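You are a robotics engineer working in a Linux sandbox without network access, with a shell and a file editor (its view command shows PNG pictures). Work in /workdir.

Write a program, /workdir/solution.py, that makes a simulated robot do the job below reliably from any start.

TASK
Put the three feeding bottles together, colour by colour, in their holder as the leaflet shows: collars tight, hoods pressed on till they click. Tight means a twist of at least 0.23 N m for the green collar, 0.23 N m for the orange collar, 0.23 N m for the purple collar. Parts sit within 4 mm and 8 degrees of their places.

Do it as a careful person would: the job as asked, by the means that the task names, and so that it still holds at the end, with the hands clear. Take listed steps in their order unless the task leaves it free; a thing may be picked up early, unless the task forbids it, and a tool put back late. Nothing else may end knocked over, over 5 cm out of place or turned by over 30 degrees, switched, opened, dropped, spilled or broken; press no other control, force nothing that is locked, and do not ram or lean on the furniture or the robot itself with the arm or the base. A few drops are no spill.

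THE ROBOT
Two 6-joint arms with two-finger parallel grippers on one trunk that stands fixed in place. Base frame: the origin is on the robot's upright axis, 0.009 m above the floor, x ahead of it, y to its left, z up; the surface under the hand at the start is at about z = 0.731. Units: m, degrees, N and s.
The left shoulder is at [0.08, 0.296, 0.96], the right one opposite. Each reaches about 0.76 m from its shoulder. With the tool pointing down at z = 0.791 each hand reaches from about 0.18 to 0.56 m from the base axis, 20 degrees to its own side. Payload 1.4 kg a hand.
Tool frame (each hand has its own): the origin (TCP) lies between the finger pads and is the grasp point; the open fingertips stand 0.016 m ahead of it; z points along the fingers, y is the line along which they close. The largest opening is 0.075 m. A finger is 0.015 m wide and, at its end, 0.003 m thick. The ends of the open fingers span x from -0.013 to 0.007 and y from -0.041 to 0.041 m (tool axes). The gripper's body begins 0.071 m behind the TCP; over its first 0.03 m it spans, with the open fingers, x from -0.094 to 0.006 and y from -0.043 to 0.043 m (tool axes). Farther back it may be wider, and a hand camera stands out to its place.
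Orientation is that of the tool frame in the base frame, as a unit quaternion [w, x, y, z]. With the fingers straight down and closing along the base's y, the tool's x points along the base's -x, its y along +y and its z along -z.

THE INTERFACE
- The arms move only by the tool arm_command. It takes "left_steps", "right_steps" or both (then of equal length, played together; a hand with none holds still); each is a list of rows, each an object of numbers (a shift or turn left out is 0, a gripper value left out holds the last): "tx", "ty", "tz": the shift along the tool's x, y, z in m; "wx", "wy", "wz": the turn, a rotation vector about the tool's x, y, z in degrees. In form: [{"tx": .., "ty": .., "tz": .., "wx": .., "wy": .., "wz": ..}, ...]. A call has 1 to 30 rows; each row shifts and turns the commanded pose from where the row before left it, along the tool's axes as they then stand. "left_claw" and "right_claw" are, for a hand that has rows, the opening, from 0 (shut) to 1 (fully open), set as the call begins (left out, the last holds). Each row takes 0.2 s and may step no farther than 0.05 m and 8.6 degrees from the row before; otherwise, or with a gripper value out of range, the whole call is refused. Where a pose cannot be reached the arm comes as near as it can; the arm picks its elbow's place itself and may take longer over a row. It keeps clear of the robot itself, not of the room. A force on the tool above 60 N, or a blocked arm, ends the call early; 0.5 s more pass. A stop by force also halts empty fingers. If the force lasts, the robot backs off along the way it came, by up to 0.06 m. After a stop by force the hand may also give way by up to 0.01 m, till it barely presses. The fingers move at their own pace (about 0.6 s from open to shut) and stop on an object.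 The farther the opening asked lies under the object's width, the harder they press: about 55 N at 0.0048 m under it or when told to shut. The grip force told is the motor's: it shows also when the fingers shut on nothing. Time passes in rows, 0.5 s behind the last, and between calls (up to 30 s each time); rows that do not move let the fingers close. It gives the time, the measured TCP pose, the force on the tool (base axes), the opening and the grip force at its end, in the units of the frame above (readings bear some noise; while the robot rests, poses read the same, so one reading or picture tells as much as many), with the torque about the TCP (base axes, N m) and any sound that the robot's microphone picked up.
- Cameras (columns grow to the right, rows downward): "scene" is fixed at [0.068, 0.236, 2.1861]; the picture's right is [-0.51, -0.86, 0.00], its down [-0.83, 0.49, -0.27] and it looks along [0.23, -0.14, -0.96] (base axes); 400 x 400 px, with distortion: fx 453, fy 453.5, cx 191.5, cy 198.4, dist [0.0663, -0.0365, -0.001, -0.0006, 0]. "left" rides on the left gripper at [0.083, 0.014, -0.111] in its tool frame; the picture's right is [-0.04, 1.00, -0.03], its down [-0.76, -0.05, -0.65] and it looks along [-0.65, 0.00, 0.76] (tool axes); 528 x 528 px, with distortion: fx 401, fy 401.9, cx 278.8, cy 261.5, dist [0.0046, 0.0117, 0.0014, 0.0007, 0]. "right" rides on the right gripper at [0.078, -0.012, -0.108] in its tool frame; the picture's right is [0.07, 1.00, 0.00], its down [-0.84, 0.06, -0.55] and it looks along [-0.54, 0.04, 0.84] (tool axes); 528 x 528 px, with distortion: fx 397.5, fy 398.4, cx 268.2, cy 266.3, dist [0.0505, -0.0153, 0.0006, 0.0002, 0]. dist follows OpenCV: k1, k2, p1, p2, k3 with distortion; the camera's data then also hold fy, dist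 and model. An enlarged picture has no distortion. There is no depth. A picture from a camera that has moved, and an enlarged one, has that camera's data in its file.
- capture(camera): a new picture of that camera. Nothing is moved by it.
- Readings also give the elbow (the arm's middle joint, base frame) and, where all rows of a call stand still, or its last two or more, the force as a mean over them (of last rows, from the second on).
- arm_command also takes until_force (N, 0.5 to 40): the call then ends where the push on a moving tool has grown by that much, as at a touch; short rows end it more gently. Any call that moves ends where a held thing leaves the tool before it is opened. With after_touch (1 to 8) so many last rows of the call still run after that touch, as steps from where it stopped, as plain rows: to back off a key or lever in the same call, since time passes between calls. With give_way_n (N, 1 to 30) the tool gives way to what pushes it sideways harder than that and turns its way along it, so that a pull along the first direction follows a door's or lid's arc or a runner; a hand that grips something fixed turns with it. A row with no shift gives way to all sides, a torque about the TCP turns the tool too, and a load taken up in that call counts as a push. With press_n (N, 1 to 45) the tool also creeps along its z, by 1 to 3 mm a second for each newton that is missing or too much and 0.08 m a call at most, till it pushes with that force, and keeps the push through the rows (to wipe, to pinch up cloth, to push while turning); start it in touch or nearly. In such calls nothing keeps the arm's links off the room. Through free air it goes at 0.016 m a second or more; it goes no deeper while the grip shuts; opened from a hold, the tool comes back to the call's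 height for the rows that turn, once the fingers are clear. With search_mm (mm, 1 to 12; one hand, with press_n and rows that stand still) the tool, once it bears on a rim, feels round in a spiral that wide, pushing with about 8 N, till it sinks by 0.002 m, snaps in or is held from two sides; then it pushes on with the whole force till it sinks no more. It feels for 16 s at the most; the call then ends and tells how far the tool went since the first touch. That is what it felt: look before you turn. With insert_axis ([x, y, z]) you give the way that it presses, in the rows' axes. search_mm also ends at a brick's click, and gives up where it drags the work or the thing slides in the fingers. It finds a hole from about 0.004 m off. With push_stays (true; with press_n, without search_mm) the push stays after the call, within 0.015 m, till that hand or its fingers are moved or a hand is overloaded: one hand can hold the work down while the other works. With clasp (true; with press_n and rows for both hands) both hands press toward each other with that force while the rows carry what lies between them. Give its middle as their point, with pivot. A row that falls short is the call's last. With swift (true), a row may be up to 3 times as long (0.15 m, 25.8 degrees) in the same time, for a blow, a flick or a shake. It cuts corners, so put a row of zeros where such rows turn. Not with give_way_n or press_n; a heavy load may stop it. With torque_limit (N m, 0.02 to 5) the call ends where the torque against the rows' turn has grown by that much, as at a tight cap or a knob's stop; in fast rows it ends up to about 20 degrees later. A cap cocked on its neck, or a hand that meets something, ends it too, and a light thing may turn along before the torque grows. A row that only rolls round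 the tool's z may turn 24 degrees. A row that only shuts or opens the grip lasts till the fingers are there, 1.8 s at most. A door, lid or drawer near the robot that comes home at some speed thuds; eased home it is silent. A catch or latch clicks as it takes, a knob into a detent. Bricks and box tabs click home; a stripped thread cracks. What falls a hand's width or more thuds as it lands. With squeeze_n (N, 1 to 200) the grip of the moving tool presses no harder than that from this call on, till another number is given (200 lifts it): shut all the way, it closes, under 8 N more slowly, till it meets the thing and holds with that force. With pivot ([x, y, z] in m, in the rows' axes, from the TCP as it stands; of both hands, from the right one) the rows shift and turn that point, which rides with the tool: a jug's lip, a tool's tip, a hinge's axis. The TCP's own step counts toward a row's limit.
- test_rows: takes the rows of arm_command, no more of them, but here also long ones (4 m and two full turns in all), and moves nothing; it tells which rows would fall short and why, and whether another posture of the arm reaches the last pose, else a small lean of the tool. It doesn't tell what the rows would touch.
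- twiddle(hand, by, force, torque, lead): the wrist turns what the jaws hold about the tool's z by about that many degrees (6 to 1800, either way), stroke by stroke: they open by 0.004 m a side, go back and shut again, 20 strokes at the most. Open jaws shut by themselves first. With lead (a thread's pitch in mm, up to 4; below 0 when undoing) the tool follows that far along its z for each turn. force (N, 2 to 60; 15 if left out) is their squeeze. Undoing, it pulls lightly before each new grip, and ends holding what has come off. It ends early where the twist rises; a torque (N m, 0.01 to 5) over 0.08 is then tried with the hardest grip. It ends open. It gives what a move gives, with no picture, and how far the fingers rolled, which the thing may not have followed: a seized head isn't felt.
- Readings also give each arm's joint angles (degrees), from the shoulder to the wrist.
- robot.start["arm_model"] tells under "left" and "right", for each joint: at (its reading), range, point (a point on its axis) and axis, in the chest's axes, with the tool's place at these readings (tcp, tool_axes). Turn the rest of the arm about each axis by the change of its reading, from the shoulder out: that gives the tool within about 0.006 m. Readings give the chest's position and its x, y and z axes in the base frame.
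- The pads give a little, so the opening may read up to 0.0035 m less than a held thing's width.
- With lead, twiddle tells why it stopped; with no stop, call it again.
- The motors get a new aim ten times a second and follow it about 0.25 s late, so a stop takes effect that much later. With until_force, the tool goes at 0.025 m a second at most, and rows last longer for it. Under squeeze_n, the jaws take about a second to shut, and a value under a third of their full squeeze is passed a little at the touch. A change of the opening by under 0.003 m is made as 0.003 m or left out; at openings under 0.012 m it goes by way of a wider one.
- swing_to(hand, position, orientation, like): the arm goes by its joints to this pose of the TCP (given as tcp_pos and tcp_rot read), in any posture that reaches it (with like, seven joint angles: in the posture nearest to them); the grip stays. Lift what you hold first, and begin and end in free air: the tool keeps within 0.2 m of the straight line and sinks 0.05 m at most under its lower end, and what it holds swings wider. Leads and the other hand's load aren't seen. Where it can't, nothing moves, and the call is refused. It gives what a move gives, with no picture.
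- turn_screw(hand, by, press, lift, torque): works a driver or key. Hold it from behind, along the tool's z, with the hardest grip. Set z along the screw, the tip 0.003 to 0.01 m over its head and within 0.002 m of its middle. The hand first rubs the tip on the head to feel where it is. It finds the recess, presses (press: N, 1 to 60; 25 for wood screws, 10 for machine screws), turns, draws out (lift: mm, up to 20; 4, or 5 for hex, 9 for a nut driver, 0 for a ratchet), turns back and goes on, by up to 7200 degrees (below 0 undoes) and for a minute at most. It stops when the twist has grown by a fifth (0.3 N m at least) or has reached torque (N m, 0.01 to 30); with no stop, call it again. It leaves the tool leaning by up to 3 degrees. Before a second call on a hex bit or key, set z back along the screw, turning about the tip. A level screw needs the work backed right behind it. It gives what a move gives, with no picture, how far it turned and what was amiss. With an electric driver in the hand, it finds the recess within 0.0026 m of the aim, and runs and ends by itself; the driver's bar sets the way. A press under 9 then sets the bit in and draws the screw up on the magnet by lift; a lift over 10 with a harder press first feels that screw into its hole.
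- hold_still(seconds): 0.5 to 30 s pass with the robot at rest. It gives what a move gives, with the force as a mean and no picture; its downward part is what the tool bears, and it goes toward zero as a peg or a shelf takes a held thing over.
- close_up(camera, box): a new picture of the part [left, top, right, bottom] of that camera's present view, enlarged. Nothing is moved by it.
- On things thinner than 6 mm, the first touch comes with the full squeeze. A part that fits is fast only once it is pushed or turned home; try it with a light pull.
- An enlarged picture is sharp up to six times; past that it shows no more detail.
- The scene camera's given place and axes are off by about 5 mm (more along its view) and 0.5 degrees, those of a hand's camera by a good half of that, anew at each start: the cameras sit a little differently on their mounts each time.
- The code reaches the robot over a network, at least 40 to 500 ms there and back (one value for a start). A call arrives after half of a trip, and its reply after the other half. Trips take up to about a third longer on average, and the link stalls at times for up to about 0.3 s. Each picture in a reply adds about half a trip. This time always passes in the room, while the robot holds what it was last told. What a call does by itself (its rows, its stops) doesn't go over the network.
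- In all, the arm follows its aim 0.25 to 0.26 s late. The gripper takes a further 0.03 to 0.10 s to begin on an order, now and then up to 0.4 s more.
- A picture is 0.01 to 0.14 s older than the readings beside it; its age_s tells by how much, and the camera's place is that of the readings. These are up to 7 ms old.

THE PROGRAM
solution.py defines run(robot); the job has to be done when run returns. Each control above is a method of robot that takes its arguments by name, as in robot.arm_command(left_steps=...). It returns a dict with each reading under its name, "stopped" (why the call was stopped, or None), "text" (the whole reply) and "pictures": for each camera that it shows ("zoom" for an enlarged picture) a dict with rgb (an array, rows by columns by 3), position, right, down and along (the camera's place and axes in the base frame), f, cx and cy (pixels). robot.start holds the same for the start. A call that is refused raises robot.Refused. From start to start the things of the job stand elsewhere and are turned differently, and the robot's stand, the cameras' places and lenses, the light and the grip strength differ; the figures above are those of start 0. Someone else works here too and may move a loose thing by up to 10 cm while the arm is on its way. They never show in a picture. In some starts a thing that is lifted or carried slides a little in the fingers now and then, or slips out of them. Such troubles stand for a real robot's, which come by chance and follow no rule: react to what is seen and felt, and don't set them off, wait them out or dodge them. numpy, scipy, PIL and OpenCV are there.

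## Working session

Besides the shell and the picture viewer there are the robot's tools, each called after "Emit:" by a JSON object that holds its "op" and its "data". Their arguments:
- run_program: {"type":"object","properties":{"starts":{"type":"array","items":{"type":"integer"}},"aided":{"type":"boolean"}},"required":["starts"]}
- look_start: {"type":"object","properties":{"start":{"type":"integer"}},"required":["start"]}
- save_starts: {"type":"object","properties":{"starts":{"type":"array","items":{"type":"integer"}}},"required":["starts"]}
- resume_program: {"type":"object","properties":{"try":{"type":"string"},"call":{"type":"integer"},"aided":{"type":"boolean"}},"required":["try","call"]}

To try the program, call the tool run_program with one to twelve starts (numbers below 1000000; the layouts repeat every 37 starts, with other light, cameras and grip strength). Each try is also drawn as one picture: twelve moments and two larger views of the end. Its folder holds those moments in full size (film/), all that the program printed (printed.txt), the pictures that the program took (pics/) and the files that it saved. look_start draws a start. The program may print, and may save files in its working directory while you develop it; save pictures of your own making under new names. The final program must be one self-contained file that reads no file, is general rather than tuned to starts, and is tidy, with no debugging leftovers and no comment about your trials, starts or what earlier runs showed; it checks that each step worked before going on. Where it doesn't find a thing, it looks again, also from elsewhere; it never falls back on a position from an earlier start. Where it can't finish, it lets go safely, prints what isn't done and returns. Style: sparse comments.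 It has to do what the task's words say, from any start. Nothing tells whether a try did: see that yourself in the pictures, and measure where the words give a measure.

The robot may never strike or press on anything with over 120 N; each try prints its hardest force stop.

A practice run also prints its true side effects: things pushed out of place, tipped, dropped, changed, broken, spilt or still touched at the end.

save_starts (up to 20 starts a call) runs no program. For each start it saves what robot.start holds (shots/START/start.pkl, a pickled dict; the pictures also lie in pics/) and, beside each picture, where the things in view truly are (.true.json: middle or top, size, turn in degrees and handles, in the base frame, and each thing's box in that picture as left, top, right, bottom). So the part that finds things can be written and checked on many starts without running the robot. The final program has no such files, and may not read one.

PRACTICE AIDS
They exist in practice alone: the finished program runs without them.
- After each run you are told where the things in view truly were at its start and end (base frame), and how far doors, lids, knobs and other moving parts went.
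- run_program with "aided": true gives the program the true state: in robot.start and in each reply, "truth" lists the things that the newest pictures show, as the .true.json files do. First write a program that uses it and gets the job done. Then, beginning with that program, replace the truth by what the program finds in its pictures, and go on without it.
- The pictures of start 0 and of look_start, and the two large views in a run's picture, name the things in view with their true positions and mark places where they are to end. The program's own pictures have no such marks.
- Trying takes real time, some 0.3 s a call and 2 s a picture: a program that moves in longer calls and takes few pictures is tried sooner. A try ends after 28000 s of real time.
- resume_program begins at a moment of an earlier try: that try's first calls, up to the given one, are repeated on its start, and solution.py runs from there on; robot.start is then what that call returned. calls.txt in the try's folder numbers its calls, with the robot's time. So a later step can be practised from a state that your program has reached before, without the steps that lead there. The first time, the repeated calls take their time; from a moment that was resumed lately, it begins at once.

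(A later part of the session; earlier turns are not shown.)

Emit:
{"op": "run_program", "data": {"starts": [371,374,377,380,383,386,389,392,395,398,401,404]}}

```text
start 371: the program ran to its end; ended at 2218 s after 925 calls; force stops 0; side effects: none; picture: runs/052_start371/film.png
truly, at the start (base frame, m): bottle holder middle [0.496, -0.2, 0.751], turned -110.0 degrees; green feeding bottle middle [0.664, 0.116, 0.792], turned -25.0 degrees; silicone nipple middle [0.482, 0.204, 0.761], turned 160.0 degrees; orange feeding bottle middle [0.554, 0.096, 0.792], turned 177.0 degrees; silicone nipple middle [0.477, 0.123, 0.761], turned -1.0 degrees; purple feeding bottle middle [0.623, 0.001, 0.792], turned 152.0 degrees; silicone nipple middle [0.428, 0.043, 0.761], turned -41.0 degrees; green collar middle [0.392, -0.362, 0.749], turned 75.0 degrees; green hood middle [0.44, -0.519, 0.763], turned 115.0 degrees; orange collar middle [0.291, -0.479, 0.749], turned 178.0 degrees; orange hood middle [0.4, -0.575, 0.763], turned -7.0 degrees; purple collar middle [0.335, -0.426, 0.749], turned 124.0 degrees; purple hood middle [0.48, -0.447, 0.763], turned -175.0 degrees; collar tray middle [0.391, -0.479, 0.741], turned -124.0 degrees; bottle tray middle [0.547, 0.098, 0.741], turned -105.0 degrees
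truly, at the end (base frame, m): bottle holder middle [0.497, -0.2, 0.751], turned -110.0 degrees; green feeding bottle middle [0.526, -0.122, 0.797], turned -135.0 degrees; silicone nipple middle [0.526, -0.121, 0.868], turned 42.0 degrees; orange feeding bottle middle [0.497, -0.2, 0.797], turned 131.0 degrees; purple feeding bottle middle [0.468, -0.278, 0.797], turned 48.0 degrees; green collar middle [0.526, -0.122, 0.848], turned 117.0 degrees; green hood middle [0.526, -0.122, 0.877], turned 134.0 degrees; orange collar middle [0.497, -0.2, 0.848], turned -5.0 degrees; orange hood middle [0.497, -0.2, 0.877], turned 67.0 degrees; purple collar middle [0.468, -0.278, 0.848], turned 140.0 degrees; purple hood middle [0.468, -0.278, 0.877], turned -174.0 degrees; collar tray middle [0.399, -0.474, 0.741], turned -126.0 degrees
the purple bottle wasn't gripped right; looking again
the nipple doesn't seem to sit right; looking again
the green collar is tight at 0.46 N m
the orange collar is tight at 0.46 N m
the purple collar is tight at 0.50 N m
green: done
orange: done
purple: done

start 374: the program ran to its end; ended at 1689 s after 710 calls; force stops 0; side effects: none; picture: runs/052_start374/film.png
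truly, at the start (base frame, m): bottle holder middle [0.49, 0.083, 0.749], turned -85.0 degrees; green feeding bottle middle [0.445, 0.389, 0.789], turned 101.0 degrees; silicone nipple middle [0.33, 0.426, 0.759], turned -158.0 degrees; orange feeding bottle middle [0.494, 0.465, 0.789], turned -122.0 degrees; silicone nipple middle [0.328, 0.334, 0.759], turned 6.0 degrees; purple feeding bottle middle [0.512, 0.3, 0.789], turned 148.0 degrees; silicone nipple middle [0.318, 0.267, 0.759], turned 54.0 degrees; green collar middle [0.395, -0.226, 0.748], turned -170.0 degrees; green hood middle [0.538, -0.254, 0.761], turned -178.0 degrees; orange collar middle [0.434, -0.308, 0.748], turned -20.0 degrees; orange hood middle [0.548, -0.191, 0.761], turned -59.0 degrees; purple collar middle [0.369, -0.143, 0.748], turned -163.0 degrees; purple hood middle [0.526, -0.128, 0.761], turned 62.0 degrees; bottle tray middle [0.406, 0.373, 0.74], turned -83.0 degrees; collar tray middle [0.474, -0.208, 0.74], turned -77.0 degrees
truly, at the end (base frame, m): bottle holder middle [0.49, 0.083, 0.749], turned -85.0 degrees; green feeding bottle middle [0.483, 0.162, 0.793], turned -26.0 degrees; orange feeding bottle middle [0.489, 0.083, 0.793], turned 62.0 degrees; purple feeding bottle middle [0.496, 0.003, 0.793], turned -15.0 degrees; green collar middle [0.483, 0.162, 0.842], turned -4.0 degrees; green hood middle [0.483, 0.162, 0.869], turned -156.0 degrees; orange collar middle [0.489, 0.083, 0.842], turned 137.0 degrees; orange hood middle [0.489, 0.083, 0.869], turned -69.0 degrees; purple collar middle [0.496, 0.003, 0.842], turned -47.0 degrees; purple hood middle [0.496, 0.003, 0.869], turned 77.0 degrees; bottle tray middle [0.406, 0.373, 0.74], turned -83.0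 degrees; collar tray middle [0.474, -0.208, 0.74], turned -77.0 degrees
the green collar is tight at 0.38 N m
the orange collar is tight at 0.42 N m
the purple collar is tight at 0.48 N m
green: done
orange: done
purple: done

start 377: the program ran to its end; ended at 1781 s after 766 calls; force stops 0; side effects: none; picture: runs/052_start377/film.png
truly, at the start (base frame, m): bottle holder middle [0.452, -0.059, 0.763], turned -98.0 degrees; green feeding bottle middle [0.539, 0.27, 0.801], turned 75.0 degrees; silicone nipple middle [0.385, 0.312, 0.773], turned 25.0 degrees; orange feeding bottle middle [0.518, 0.15, 0.801], turned -167.0 degrees; silicone nipple middle [0.383, 0.253, 0.773], turned -53.0 degrees; purple feeding bottle middle [0.499, 0.224, 0.801], turned -34.0 degrees; silicone nipple middle [0.365, 0.194, 0.773], turned 93.0 degrees; green collar middle [0.305, -0.397, 0.763], turned 100.0 degrees; green hood middle [0.413, -0.443, 0.775], turned 98.0 degrees; orange collar middle [0.343, -0.333, 0.763], turned -178.0 degrees; orange hood middle [0.43, -0.297, 0.775], turned -37.0 degrees; purple collar middle [0.323, -0.28, 0.763], turned -113.0 degrees; purple hood middle [0.421, -0.36, 0.775], turned -74.0 degrees; collar tray middle [0.378, -0.358, 0.756], turned -99.0 degrees; bottle tray middle [0.457, 0.238, 0.756], turned -98.0 degrees
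truly, at the end (base frame, m): bottle holder middle [0.452, -0.059, 0.763], turned -98.0 degrees; green feeding bottle middle [0.461, 0.016, 0.805], turned -35.0 degrees; orange feeding bottle middle [0.451, -0.059, 0.805], turned 45.0 degrees; purple feeding bottle middle [0.442, -0.133, 0.805], turned 162.0 degrees; green collar middle [0.461, 0.016, 0.851], turned -64.0 degrees; green hood middle [0.461, 0.016, 0.876], turned 157.0 degrees; orange collar middle [0.451, -0.059, 0.851], turned -30.0 degrees; orange hood middle [0.451, -0.059, 0.876], turned -36.0 degrees; purple collar middle [0.442, -0.133, 0.851], turned -6.0 degrees; purple hood middle [0.442, -0.133, 0.876], turned -12.0 degrees; collar tray middle [0.378, -0.358, 0.756], turned -99.0 degrees; bottle tray middle [0.457, 0.238, 0.756], turned -98.0 degrees
the green collar is tight at 0.37 N m
the orange collar is tight at 0.41 N m
the purple collar is tight at 0.44 N m
green: done
orange: done
purple: done

start 380: the program ran to its end; ended at 1788 s after 719 calls; force stops 0; side effects: none; picture: runs/052_start380/film.png
truly, at the start (base frame, m): bottle holder middle [0.441, 0.036, 0.764], turned -100.0 degrees; green feeding bottle middle [0.424, 0.353, 0.806], turned -59.0 degrees; silicone nipple middle [0.326, 0.421, 0.774], turned 24.0 degrees; orange feeding bottle middle [0.519, 0.408, 0.806], turned 28.0 degrees; silicone nipple middle [0.339, 0.354, 0.774], turned 47.0 degrees; purple feeding bottle middle [0.515, 0.261, 0.806], turned -87.0 degrees; silicone nipple middle [0.318, 0.27, 0.774], turned 148.0 degrees; green collar middle [0.374, -0.256, 0.763], turned -83.0 degrees; green hood middle [0.493, -0.248, 0.777], turned -156.0 degrees; orange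 collar middle [0.349, -0.195, 0.763], turned 171.0 degrees; orange hood middle [0.493, -0.169, 0.777], turned 151.0 degrees; purple collar middle [0.346, -0.331, 0.763], turned 42.0 degrees; purple hood middle [0.486, -0.333, 0.777], turned 165.0 degrees; bottle tray middle [0.414, 0.348, 0.755], turned -90.0 degrees; collar tray middle [0.426, -0.25, 0.755], turned -86.0 degrees
truly, at the end (base frame, m): bottle holder middle [0.44, 0.038, 0.764], turned -99.0 degrees; green feeding bottle middle [0.454, 0.121, 0.811], turned 169.0 degrees; orange feeding bottle middle [0.44, 0.038, 0.811], turned 167.0 degrees; purple feeding bottle middle [0.427, -0.046, 0.811], turned 47.0 degrees; green collar middle [0.454, 0.121, 0.862], turned 126.0 degrees; green hood middle [0.454, 0.121, 0.891], turned -155.0 degrees; orange collar middle [0.44, 0.038, 0.862], turned -122.0 degrees; orange hood middle [0.44, 0.038, 0.891], turned 176.0 degrees; purple collar middle [0.427, -0.046, 0.862], turned 137.0 degrees; purple hood middle [0.427, -0.046, 0.891], turned -145.0 degrees; bottle tray middle [0.414, 0.348, 0.755], turned -90.0 degrees; collar tray middle [0.427, -0.25, 0.755], turned -86.0 degrees
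the green collar is tight at 0.55 N m
the orange collar is tight at 0.53 N m
the purple collar is tight at 0.64 N m
green: done
orange: done
purple: done

start 383: the program ran to its end; ended at 1741 s after 806 calls; force stops 0; side effects: none; picture: runs/052_start383/film.png
truly, at the start (base frame, m): bottle holder middle [0.431, 0.141, 0.765], turned -86.0 degrees; green feeding bottle middle [0.383, 0.43, 0.806], turned 18.0 degrees; silicone nipple middle [0.273, 0.487, 0.775], turned 64.0 degrees; orange feeding bottle middle [0.472, 0.364, 0.806], turned -115.0 degrees; silicone nipple middle [0.287, 0.384, 0.775], turned 65.0 degrees; purple feeding bottle middle [0.453, 0.497, 0.806], turned -12.0 degrees; silicone nipple middle [0.301, 0.332, 0.775], turned 64.0 degrees; green collar middle [0.388, -0.247, 0.764], turned -114.0 degrees; green hood middle [0.432, -0.074, 0.777], turned 22.0 degrees; orange collar middle [0.322, -0.094, 0.764], turned 153.0 degrees; orange hood middle [0.477, -0.13, 0.777], turned -36.0 degrees; purple collar middle [0.35, -0.165, 0.764], turned 59.0 degrees; purple hood middle [0.484, -0.216, 0.777], turned -167.0 degrees; collar tray middle [0.412, -0.168, 0.756], turned -72.0 degrees; bottle tray middle [0.367, 0.425, 0.756], turned -86.0 degrees; bottle set leaflet middle [0.694, 0.151, 0.882], turned -85.0 degrees
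truly, at the end (base frame, m): bottle holder middle [0.431, 0.141, 0.765], turned -86.0 degrees; green feeding bottle middle [0.426, 0.222, 0.81], turned -142.0 degrees; orange feeding bottle middle [0.431, 0.141, 0.81], turned 107.0 degrees; purple feeding bottle middle [0.437, 0.06, 0.81], turned 129.0 degrees; green hood middle [0.426, 0.222, 0.887], turned 45.0 degrees; orange collar middle [0.431, 0.141, 0.86], turned -8.0 degrees; orange hood middle [0.431, 0.141, 0.887], turned -33.0 degrees; purple collar middle [0.437, 0.06, 0.86], turned 156.0 degrees; purple hood middle [0.437, 0.06, 0.887], turned -135.0 degrees; bottle tray middle [0.367, 0.425, 0.756], turned -86.0 degrees; collar tray middle [0.412, -0.168, 0.756], turned -72.0 degrees
the green collar is tight at 0.47 N m
the orange collar is tight at 0.42 N m
no free way for the left arm; looking again
no free way for the left arm; looking again
no free way for the left arm; looking again
no free way for the left arm; looking again
the purple collar is tight at 0.46 N m
green: done
orange: done
purple: done

start 386: the program ran to its end; ended at 2445 s after 984 calls; force stops 0; side effects: none; picture: runs/052_start386/film.png
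truly, at the start (base frame, m): bottle holder middle [0.529, 0.096, 0.745], turned -95.0 degrees; green feeding bottle middle [0.566, 0.298, 0.784], turned 158.0 degrees; silicone nipple middle [0.388, 0.42, 0.755], turned 106.0 degrees; orange feeding bottle middle [0.568, 0.42, 0.784], turned -158.0 degrees; silicone nipple middle [0.397, 0.35, 0.755], turned 2.0 degrees; purple feeding bottle middle [0.486, 0.375, 0.784], turned -83.0 degrees; silicone nipple middle [0.37, 0.298, 0.755], turned -168.0 degrees; green collar middle [0.394, -0.146, 0.744], turned -66.0 degrees; green hood middle [0.549, -0.136, 0.757], turned 14.0 degrees; orange collar middle [0.42, -0.326, 0.744], turned 55.0 degrees; orange hood middle [0.517, -0.229, 0.757], turned 48.0 degrees; purple collar middle [0.413, -0.255, 0.744], turned 123.0 degrees; purple hood middle [0.541, -0.313, 0.757], turned 108.0 degrees; collar tray middle [0.483, -0.242, 0.737], turned -87.0 degrees; bottle tray middle [0.472, 0.37, 0.737], turned -88.0 degrees
truly, at the end (base frame, m): bottle holder middle [0.529, 0.094, 0.745], turned -95.0 degrees; green feeding bottle middle [0.537, 0.172, 0.788], turned 85.0 degrees; orange feeding bottle middle [0.529, 0.094, 0.788], turned 102.0 degrees; purple feeding bottle middle [0.523, 0.018, 0.788], turned -125.0 degrees; green collar middle [0.537, 0.172, 0.836], turned 8.0 degrees; green hood middle [0.537, 0.172, 0.863], turned 41.0 degrees; orange collar middle [0.529, 0.094, 0.836], turned 64.0 degrees; orange hood middle [0.529, 0.094, 0.863], turned 89.0 degrees; purple collar middle [0.523, 0.018, 0.836], turned -153.0 degrees; purple hood middle [0.523, 0.018, 0.863], turned 144.0 degrees; bottle tray middle [0.472, 0.37, 0.737], turned -88.0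 degrees; collar tray middle [0.484, -0.24, 0.737], turned -87.0 degrees
the green collar isn't where it was; looking again
the green collar is tight at 0.37 N m
the orange collar is tight at 0.41 N m
the purple collar is tight at 0.43 N m
green: done
orange: done
purple: done

start 389: the program ran to its end; ended at 3400 s after 1093 calls; force stops 0; side effects: feed bottle green on the floor; feed collar green on the floor; feed teat1 on the floor; picture: runs/052_start389/film.png
truly, at the start (base frame, m): bottle holder middle [0.594, -0.107, 0.746], turned -93.0 degrees; green feeding bottle middle [0.687, 0.084, 0.788], turned -99.0 degrees; silicone nipple middle [0.515, 0.295, 0.757], turned 101.0 degrees; orange feeding bottle middle [0.686, 0.235, 0.788], turned -4.0 degrees; silicone nipple middle [0.5, 0.209, 0.757], turned -18.0 degrees; purple feeding bottle middle [0.594, 0.172, 0.788], turned 142.0 degrees; silicone nipple middle [0.478, 0.112, 0.757], turned -18.0 degrees; green collar middle [0.402, -0.35, 0.745], turned -29.0 degrees; green hood middle [0.532, -0.39, 0.759], turned 109.0 degrees; orange collar middle [0.423, -0.42, 0.745], turned -137.0 degrees; orange hood middle [0.562, -0.323, 0.759], turned -32.0 degrees; purple collar middle [0.442, -0.483, 0.745], turned 90.0 degrees; purple hood middle [0.556, -0.48, 0.759], turned -179.0 degrees; collar tray middle [0.496, -0.407, 0.737], turned -83.0 degrees
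truly, at the end (base frame, m): bottle holder middle [0.587, -0.108, 0.746], turned -89.0 degrees; green feeding bottle middle [0.321, -0.496, 0.017], turned -63.0 degrees; silicone nipple middle [0.587, -0.107, 0.864], turned 35.0 degrees; orange feeding bottle middle [0.587, -0.108, 0.792], turned -56.0 degrees; silicone nipple middle [0.385, -0.465, 0.016], turned 117.0 degrees; purple feeding bottle middle [0.589, -0.191, 0.792], turned 97.0 degrees; silicone nipple middle [0.589, -0.191, 0.864], turned -44.0 degrees; green collar middle [0.367, -0.473, 0.017], turned -63.0 degrees; green hood middle [0.531, -0.39, 0.759], turned 109.0 degrees; orange collar middle [0.587, -0.108, 0.85], turned -112.0 degrees; orange hood middle [0.561, -0.323, 0.759], turned -32.0 degrees; purple collar middle [0.589, -0.191, 0.85], turned 132.0 degrees; purple hood middle [0.556, -0.48, 0.759], turned -179.0 degrees; collar tray middle [0.495, -0.407, 0.737], turned -83.0 degrees
the nipple doesn't seem to sit right; looking again
the green collar wasn't gripped right; looking again
the green closed bottle slipped out of the right hand; looking again
the green closed bottle can't be found; looking again
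the green closed bottle can't be found; looking again
the green closed bottle can't be found; looking again
the green closed bottle can't be found; looking again
the green closed bottle can't be found; looking again
the green closed bottle can't be found; looking again
green: not done, its bottle isn't in the holder
orange: not done, its collar isn't screwed down
purple: not done, its collar isn't screwed down

start 392: the program ran to its end; ended at 1907 s after 773 calls; force stops 0; side effects: none; picture: runs/052_start392/film.png
truly, at the start (base frame, m): bottle holder middle [0.469, -0.152, 0.746], turned -101.0 degrees; green feeding bottle middle [0.504, 0.135, 0.784], turned -96.0 degrees; silicone nipple middle [0.447, 0.22, 0.755], turned -153.0 degrees; orange feeding bottle middle [0.582, 0.063, 0.784], turned 160.0 degrees; silicone nipple middle [0.412, 0.167, 0.755], turned 21.0 degrees; purple feeding bottle middle [0.598, 0.171, 0.784], turned 122.0 degrees; silicone nipple middle [0.394, 0.068, 0.755], turned -175.0 degrees; green collar middle [0.337, -0.336, 0.745], turned 36.0 degrees; green hood middle [0.422, -0.432, 0.757], turned -54.0 degrees; orange collar middle [0.325, -0.397, 0.745], turned -107.0 degrees; orange hood middle [0.483, -0.363, 0.757], turned 152.0 degrees; purple collar middle [0.328, -0.491, 0.745], turned -47.0 degrees; purple hood middle [0.448, -0.518, 0.757], turned 22.0 degrees; collar tray middle [0.385, -0.438, 0.738], turned -103.0 degrees; bottle tray middle [0.488, 0.144, 0.738], turned -101.0 degrees
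truly, at the end (base frame, m): bottle holder middle [0.464, -0.146, 0.746], turned -101.0 degrees; green feeding bottle middle [0.479, -0.071, 0.788], turned 86.0 degrees; silicone nipple middle [0.465, -0.145, 0.853], turned 23.0 degrees; orange feeding bottle middle [0.465, -0.145, 0.788], turned -7.0 degrees; silicone nipple middle [0.479, -0.071, 0.853], turned -153.0 degrees; purple feeding bottle middle [0.45, -0.22, 0.788], turned -105.0 degrees; green collar middle [0.479, -0.071, 0.835], turned 147.0 degrees; green hood middle [0.479, -0.071, 0.861], turned -5.0 degrees; orange collar middle [0.465, -0.145, 0.835], turned 35.0 degrees; orange hood middle [0.465, -0.145, 0.861], turned -149.0 degrees; purple collar middle [0.45, -0.22, 0.835], turned 72.0 degrees; purple hood middle [0.45, -0.22, 0.861], turned 103.0 degrees; collar tray middle [0.384, -0.438, 0.738], turned -103.0 degrees
the green collar is tight at 0.38 N m
the orange collar is tight at 0.55 N m
the purple collar is tight at 0.42 N m
green: done
orange: done
purple: done

start 395: the program ran to its end; ended at 2453 s after 960 calls; force stops 0; side effects: none; picture: runs/052_start395/film.png
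truly, at the start (base frame, m): bottle holder middle [0.566, -0.116, 0.762], turned -93.0 degrees; green feeding bottle middle [0.623, 0.101, 0.8], turned -86.0 degrees; silicone nipple middle [0.509, 0.275, 0.771], turned 131.0 degrees; orange feeding bottle middle [0.642, 0.228, 0.8], turned 121.0 degrees; silicone nipple middle [0.483, 0.192, 0.771], turned -124.0 degrees; purple feeding bottle middle [0.563, 0.192, 0.8], turned -160.0 degrees; silicone nipple middle [0.472, 0.131, 0.771], turned -80.0 degrees; green collar middle [0.451, -0.352, 0.761], turned 1.0 degrees; green hood middle [0.547, -0.412, 0.773], turned -8.0 degrees; orange collar middle [0.419, -0.491, 0.761], turned -93.0 degrees; orange hood middle [0.554, -0.341, 0.773], turned -132.0 degrees; purple collar middle [0.448, -0.414, 0.761], turned -115.0 degrees; purple hood middle [0.543, -0.475, 0.773], turned -55.0 degrees; collar tray middle [0.505, -0.424, 0.754], turned -95.0 degrees; bottle tray middle [0.561, 0.191, 0.754], turned -95.0 degrees
truly, at the end (base frame, m): bottle holder middle [0.567, -0.116, 0.762], turned -93.0 degrees; green feeding bottle middle [0.572, -0.039, 0.804], turned 114.0 degrees; silicone nipple middle [0.563, -0.192, 0.869], turned -49.0 degrees; orange feeding bottle middle [0.567, -0.116, 0.804], turned -64.0 degrees; silicone nipple middle [0.572, -0.039, 0.869], turned 62.0 degrees; purple feeding bottle middle [0.563, -0.192, 0.804], turned 31.0 degrees; silicone nipple middle [0.568, -0.115, 0.869], turned 111.0 degrees; green collar middle [0.572, -0.039, 0.851], turned -132.0 degrees; green hood middle [0.572, -0.039, 0.877], turned 92.0 degrees; orange collar middle [0.567, -0.116, 0.851], turned 56.0 degrees; orange hood middle [0.567, -0.116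, 0.877], turned -87.0 degrees; purple collar middle [0.563, -0.192, 0.851], turned 66.0 degrees; purple hood middle [0.563, -0.192, 0.877], turned -13.0 degrees; collar tray middle [0.504, -0.424, 0.754], turned -95.0 degrees
the green collar is tight at 0.42 N m
the orange collar is tight at 0.38 N m
the purple collar is tight at 0.39 N m
green: done
orange: done
purple: done

start 398: the program ran to its end; ended at 1800 s after 784 calls; force stops 0; side effects: none; picture: runs/052_start398/film.png
truly, at the start (base frame, m): bottle holder middle [0.392, 0.164, 0.753], turned -71.0 degrees; green feeding bottle middle [0.37, 0.541, 0.792], turned -10.0 degrees; silicone nipple middle [0.195, 0.498, 0.763], turned 53.0 degrees; orange feeding bottle middle [0.394, 0.392, 0.792], turned 24.0 degrees; silicone nipple middle [0.211, 0.413, 0.763], turned -65.0 degrees; purple feeding bottle middle [0.334, 0.437, 0.792], turned 25.0 degrees; silicone nipple middle [0.25, 0.36, 0.763], turned 51.0 degrees; green collar middle [0.375, -0.145, 0.752], turned 160.0 degrees; green hood middle [0.464, -0.119, 0.765], turned 166.0 degrees; orange collar middle [0.351, -0.061, 0.752], turned 49.0 degrees; orange hood middle [0.433, -0.036, 0.765], turned -170.0 degrees; purple collar middle [0.392, -0.245, 0.752], turned 57.0 degrees; purple hood middle [0.513, -0.208, 0.765], turned -89.0 degrees; bottle tray middle [0.3, 0.457, 0.744], turned -76.0 degrees; collar tray middle [0.427, -0.146, 0.744], turned -73.0 degrees; bottle set leaflet middle [0.674, 0.246, 0.871], turned -78.0 degrees
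truly, at the end (base frame, m): bottle holder middle [0.392, 0.164, 0.753], turned -71.0 degrees; green feeding bottle middle [0.368, 0.237, 0.796], turned 171.0 degrees; orange feeding bottle middle [0.392, 0.164, 0.796], turned -66.0 degrees; purple feeding bottle middle [0.416, 0.091, 0.796], turned -102.0 degrees; green collar middle [0.368, 0.237, 0.843], turned 180.0 degrees; green hood middle [0.368, 0.237, 0.87], turned -159.0 degrees; orange collar middle [0.392, 0.164, 0.843], turned 133.0 degrees; orange hood middle [0.392, 0.164, 0.87], turned -150.0 degrees; purple collar middle [0.416, 0.091, 0.843], turned 163.0 degrees; purple hood middle [0.416, 0.091, 0.87], turned -53.0 degrees; bottle tray middle [0.3, 0.457, 0.744], turned -76.0 degrees; collar tray middle [0.427, -0.146, 0.744], turned -73.0 degrees
the green collar is tight at 0.39 N m
the orange collar is tight at 0.44 N m
the purple closed bottle slipped out of the left hand; looking again
the purple collar is tight at 0.41 N m
green: done
orange: done
purple: done

start 401: the program ran to its end; ended at 2352 s after 1020 calls; force stops 0; side effects: none; picture: runs/052_start401/film.png
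truly, at the start (base frame, m): bottle holder middle [0.55, -0.095, 0.753], turned -104.0 degrees; green feeding bottle middle [0.688, 0.238, 0.79], turned 2.0 degrees; silicone nipple middle [0.524, 0.315, 0.762], turned 85.0 degrees; orange feeding bottle middle [0.628, 0.199, 0.79], turned -155.0 degrees; silicone nipple middle [0.488, 0.244, 0.762], turned 23.0 degrees; purple feeding bottle middle [0.646, 0.111, 0.79], turned 143.0 degrees; silicone nipple middle [0.478, 0.125, 0.762], turned -134.0 degrees; green collar middle [0.335, -0.413, 0.752], turned 48.0 degrees; green hood middle [0.441, -0.424, 0.764], turned 178.0 degrees; orange collar middle [0.383, -0.305, 0.752], turned -146.0 degrees; orange hood middle [0.496, -0.35, 0.764], turned -10.0 degrees; purple collar middle [0.371, -0.239, 0.752], turned 84.0 degrees; purple hood middle [0.519, -0.267, 0.764], turned -162.0 degrees; collar tray middle [0.424, -0.347, 0.745], turned -105.0 degrees
truly, at the end (base frame, m): bottle holder middle [0.55, -0.094, 0.753], turned -105.0 degrees; green feeding bottle middle [0.57, -0.021, 0.794], turned -32.0 degrees; orange feeding bottle middle [0.55, -0.094, 0.794], turned 135.0 degrees; silicone nipple middle [0.57, -0.021, 0.858], turned -6.0 degrees; purple feeding bottle middle [0.532, -0.167, 0.794], turned 92.0 degrees; silicone nipple middle [0.55, -0.094, 0.858], turned 157.0 degrees; green collar middle [0.57, -0.021, 0.84], turned -141.0 degrees; green hood middle [0.57, -0.021, 0.866], turned -136.0 degrees; orange collar middle [0.55, -0.094, 0.84], turned -81.0 degrees; orange hood middle [0.55, -0.094, 0.866], turned 19.0 degrees; purple collar middle [0.532, -0.167, 0.84], turned 121.0 degrees; purple hood middle [0.532, -0.167, 0.866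], turned -141.0 degrees; collar tray middle [0.424, -0.347, 0.745], turned -105.0 degrees
the green collar is tight at 0.43 N m
the green closed bottle doesn't seem to sit right; looking again
the orange collar is tight at 0.43 N m
the purple collar is tight at 0.38 N m
green: done
orange: done
purple: done

start 404: the program ran to its end; ended at 2095 s after 886 calls; force stops 0; side effects: none; picture: runs/052_start404/film.png
truly, at the start (base frame, m): bottle holder middle [0.487, 0.044, 0.758], turned -76.0 degrees; green feeding bottle middle [0.575, 0.25, 0.797], turned 3.0 degrees; silicone nipple middle [0.392, 0.43, 0.768], turned -92.0 degrees; orange feeding bottle middle [0.588, 0.389, 0.797], turned 12.0 degrees; silicone nipple middle [0.398, 0.328, 0.768], turned -91.0 degrees; purple feeding bottle middle [0.479, 0.337, 0.797], turned -20.0 degrees; silicone nipple middle [0.378, 0.266, 0.768], turned 29.0 degrees; green collar middle [0.325, -0.266, 0.758], turned 114.0 degrees; green hood middle [0.461, -0.275, 0.77], turned -47.0 degrees; orange collar middle [0.337, -0.341, 0.758], turned -173.0 degrees; orange hood middle [0.47, -0.35, 0.77], turned -13.0 degrees; purple collar middle [0.332, -0.186, 0.758], turned 87.0 degrees; purple hood middle [0.487, -0.185, 0.77], turned -48.0 degrees; bottle tray middle [0.468, 0.33, 0.75], turned -97.0 degrees; collar tray middle [0.407, -0.268, 0.75], turned -96.0 degrees
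truly, at the end (base frame, m): bottle holder middle [0.487, 0.044, 0.758], turned -76.0 degrees; green feeding bottle middle [0.469, 0.119, 0.801], turned 163.0 degrees; orange feeding bottle middle [0.487, 0.045, 0.801], turned -114.0 degrees; purple feeding bottle middle [0.505, -0.031, 0.801], turned -116.0 degrees; green collar middle [0.469, 0.119, 0.848], turned 133.0 degrees; green hood middle [0.469, 0.119, 0.875], turned 25.0 degrees; orange collar middle [0.487, 0.045, 0.848], turned -84.0 degrees; orange hood middle [0.487, 0.045, 0.875], turned 41.0 degrees; purple collar middle [0.505, -0.031, 0.848], turned -164.0 degrees; purple hood middle [0.505, -0.031, 0.875], turned -33.0 degrees; collar tray middle [0.412, -0.267, 0.75], turned -96.0 degrees; bottle tray middle [0.468, 0.33, 0.75], turned -97.0 degrees
the green collar is tight at 0.38 N m
the orange collar is tight at 0.38 N m
the purple collar is tight at 0.41 N m
green: done
orange: done
purple: done
```

View /workdir/runs/052_start389/film.png

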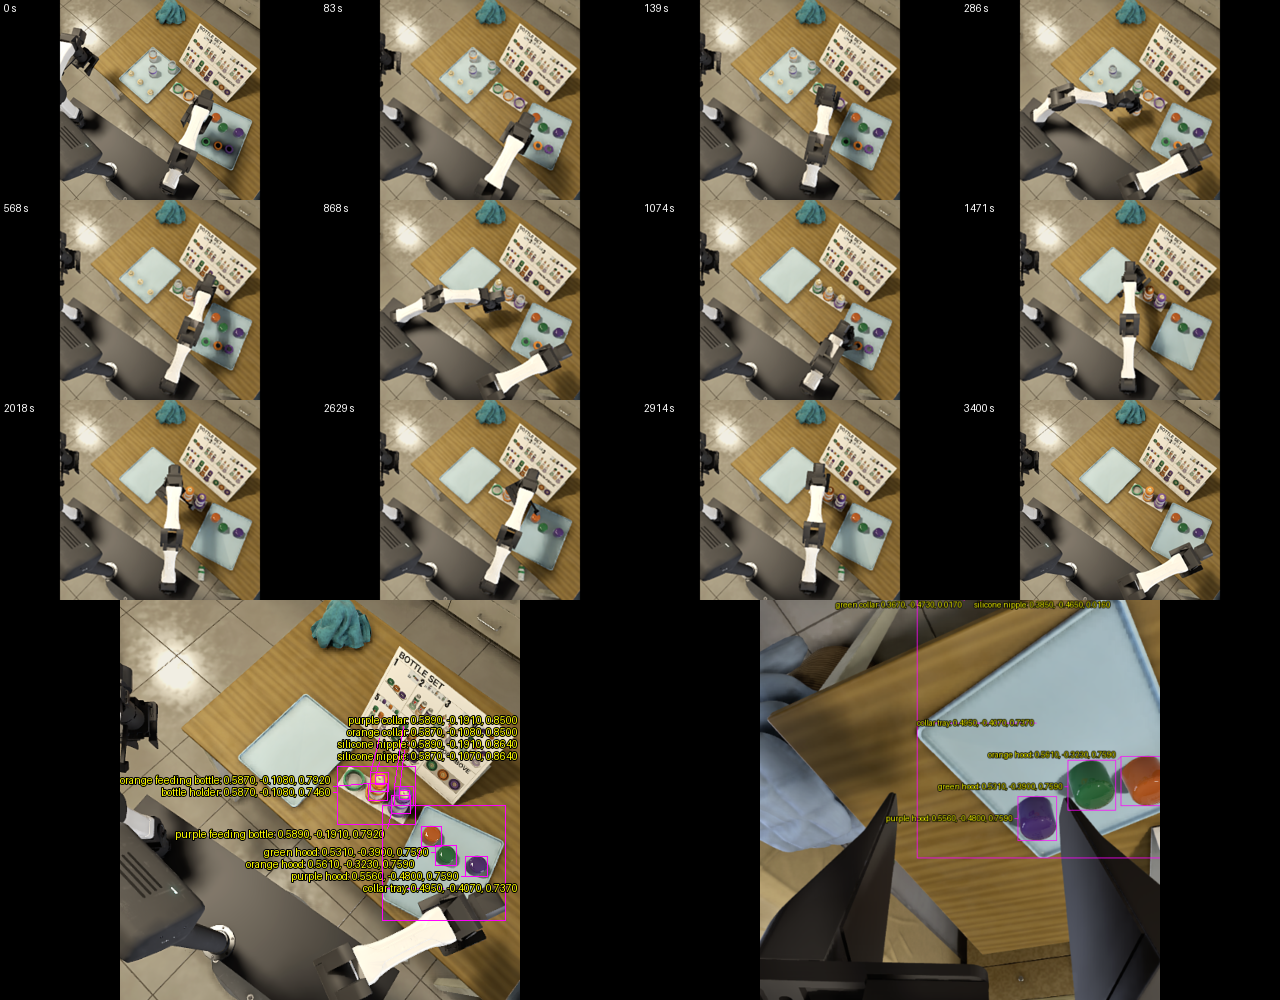

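```bash
cd /workdir; cat dev/last.py; ls runs/052_start389 runs/052_start389/film; wc -l runs/052_start389/calls.txt; grep -n -i -E "left the|leaves|thud|slip" runs/052_start389/calls.txt | head -20; sed -n 1,5p runs/052_start389/calls.txt
```

```text
"""last.py n cols size runs...: the last n pictures of each run -> tmp/a.png"""
import sys,glob,os,cv2,numpy as np
n,cols,size=map(int,sys.argv[1:4]); ims=[]
for r in sys.argv[4:]:
    r,_,span=r.partition(':')
    fs=sorted(glob.glob(f'{r}/pics/*.png'),key=lambda f:int(os.path.basename(f).split('_')[0]))
    if span: a,b=map(int,span.split('-')); fs=[f for f in fs if a<=int(os.path.basename(f).split('_')[0])<=b]
    for f in fs[-n:]:
        im=cv2.resize(cv2.imread(f),(size,size),interpolation=cv2.INTER_AREA); cv2.putText(im,r.split('start')[-1]+' '+os.path.basename(f)[:-4],(3,size-6),0,.45,(0,255,255),1); ims.append(im)
ims+=[0*ims[0]]*(-len(ims)%cols)
cv2.imwrite('/workdir/tmp/a.png',np.vstack([np.hstack(ims[i:i+cols]) for i in range(0,len(ims),cols)]))
runs/052_start389:
calls.txt
film
film.png
pics
printed.txt
solution.py

runs/052_start389/film:
00_0s.png
01_83s.png
02_139s.png
03_286s.png
04_568s.png
05_868s.png
06_1074s.png
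07_1471s.png
08_2018s.png
09_2629s.png
10_2914s.png
11_3400s.png
1093 runs/052_start389/calls.txt
1 1.0 s swing_to
2 2.2 s swing_to
3 2.7 s test_rows
4 5.5 s arm_command
5 6.0 s test_rows
```

```bash
cd /workdir && python3 dev/last.py 3 6 300 runs/052_start{371,374,377,380,383,386,392,395,398,401,404}
```

```text
(no output)
```

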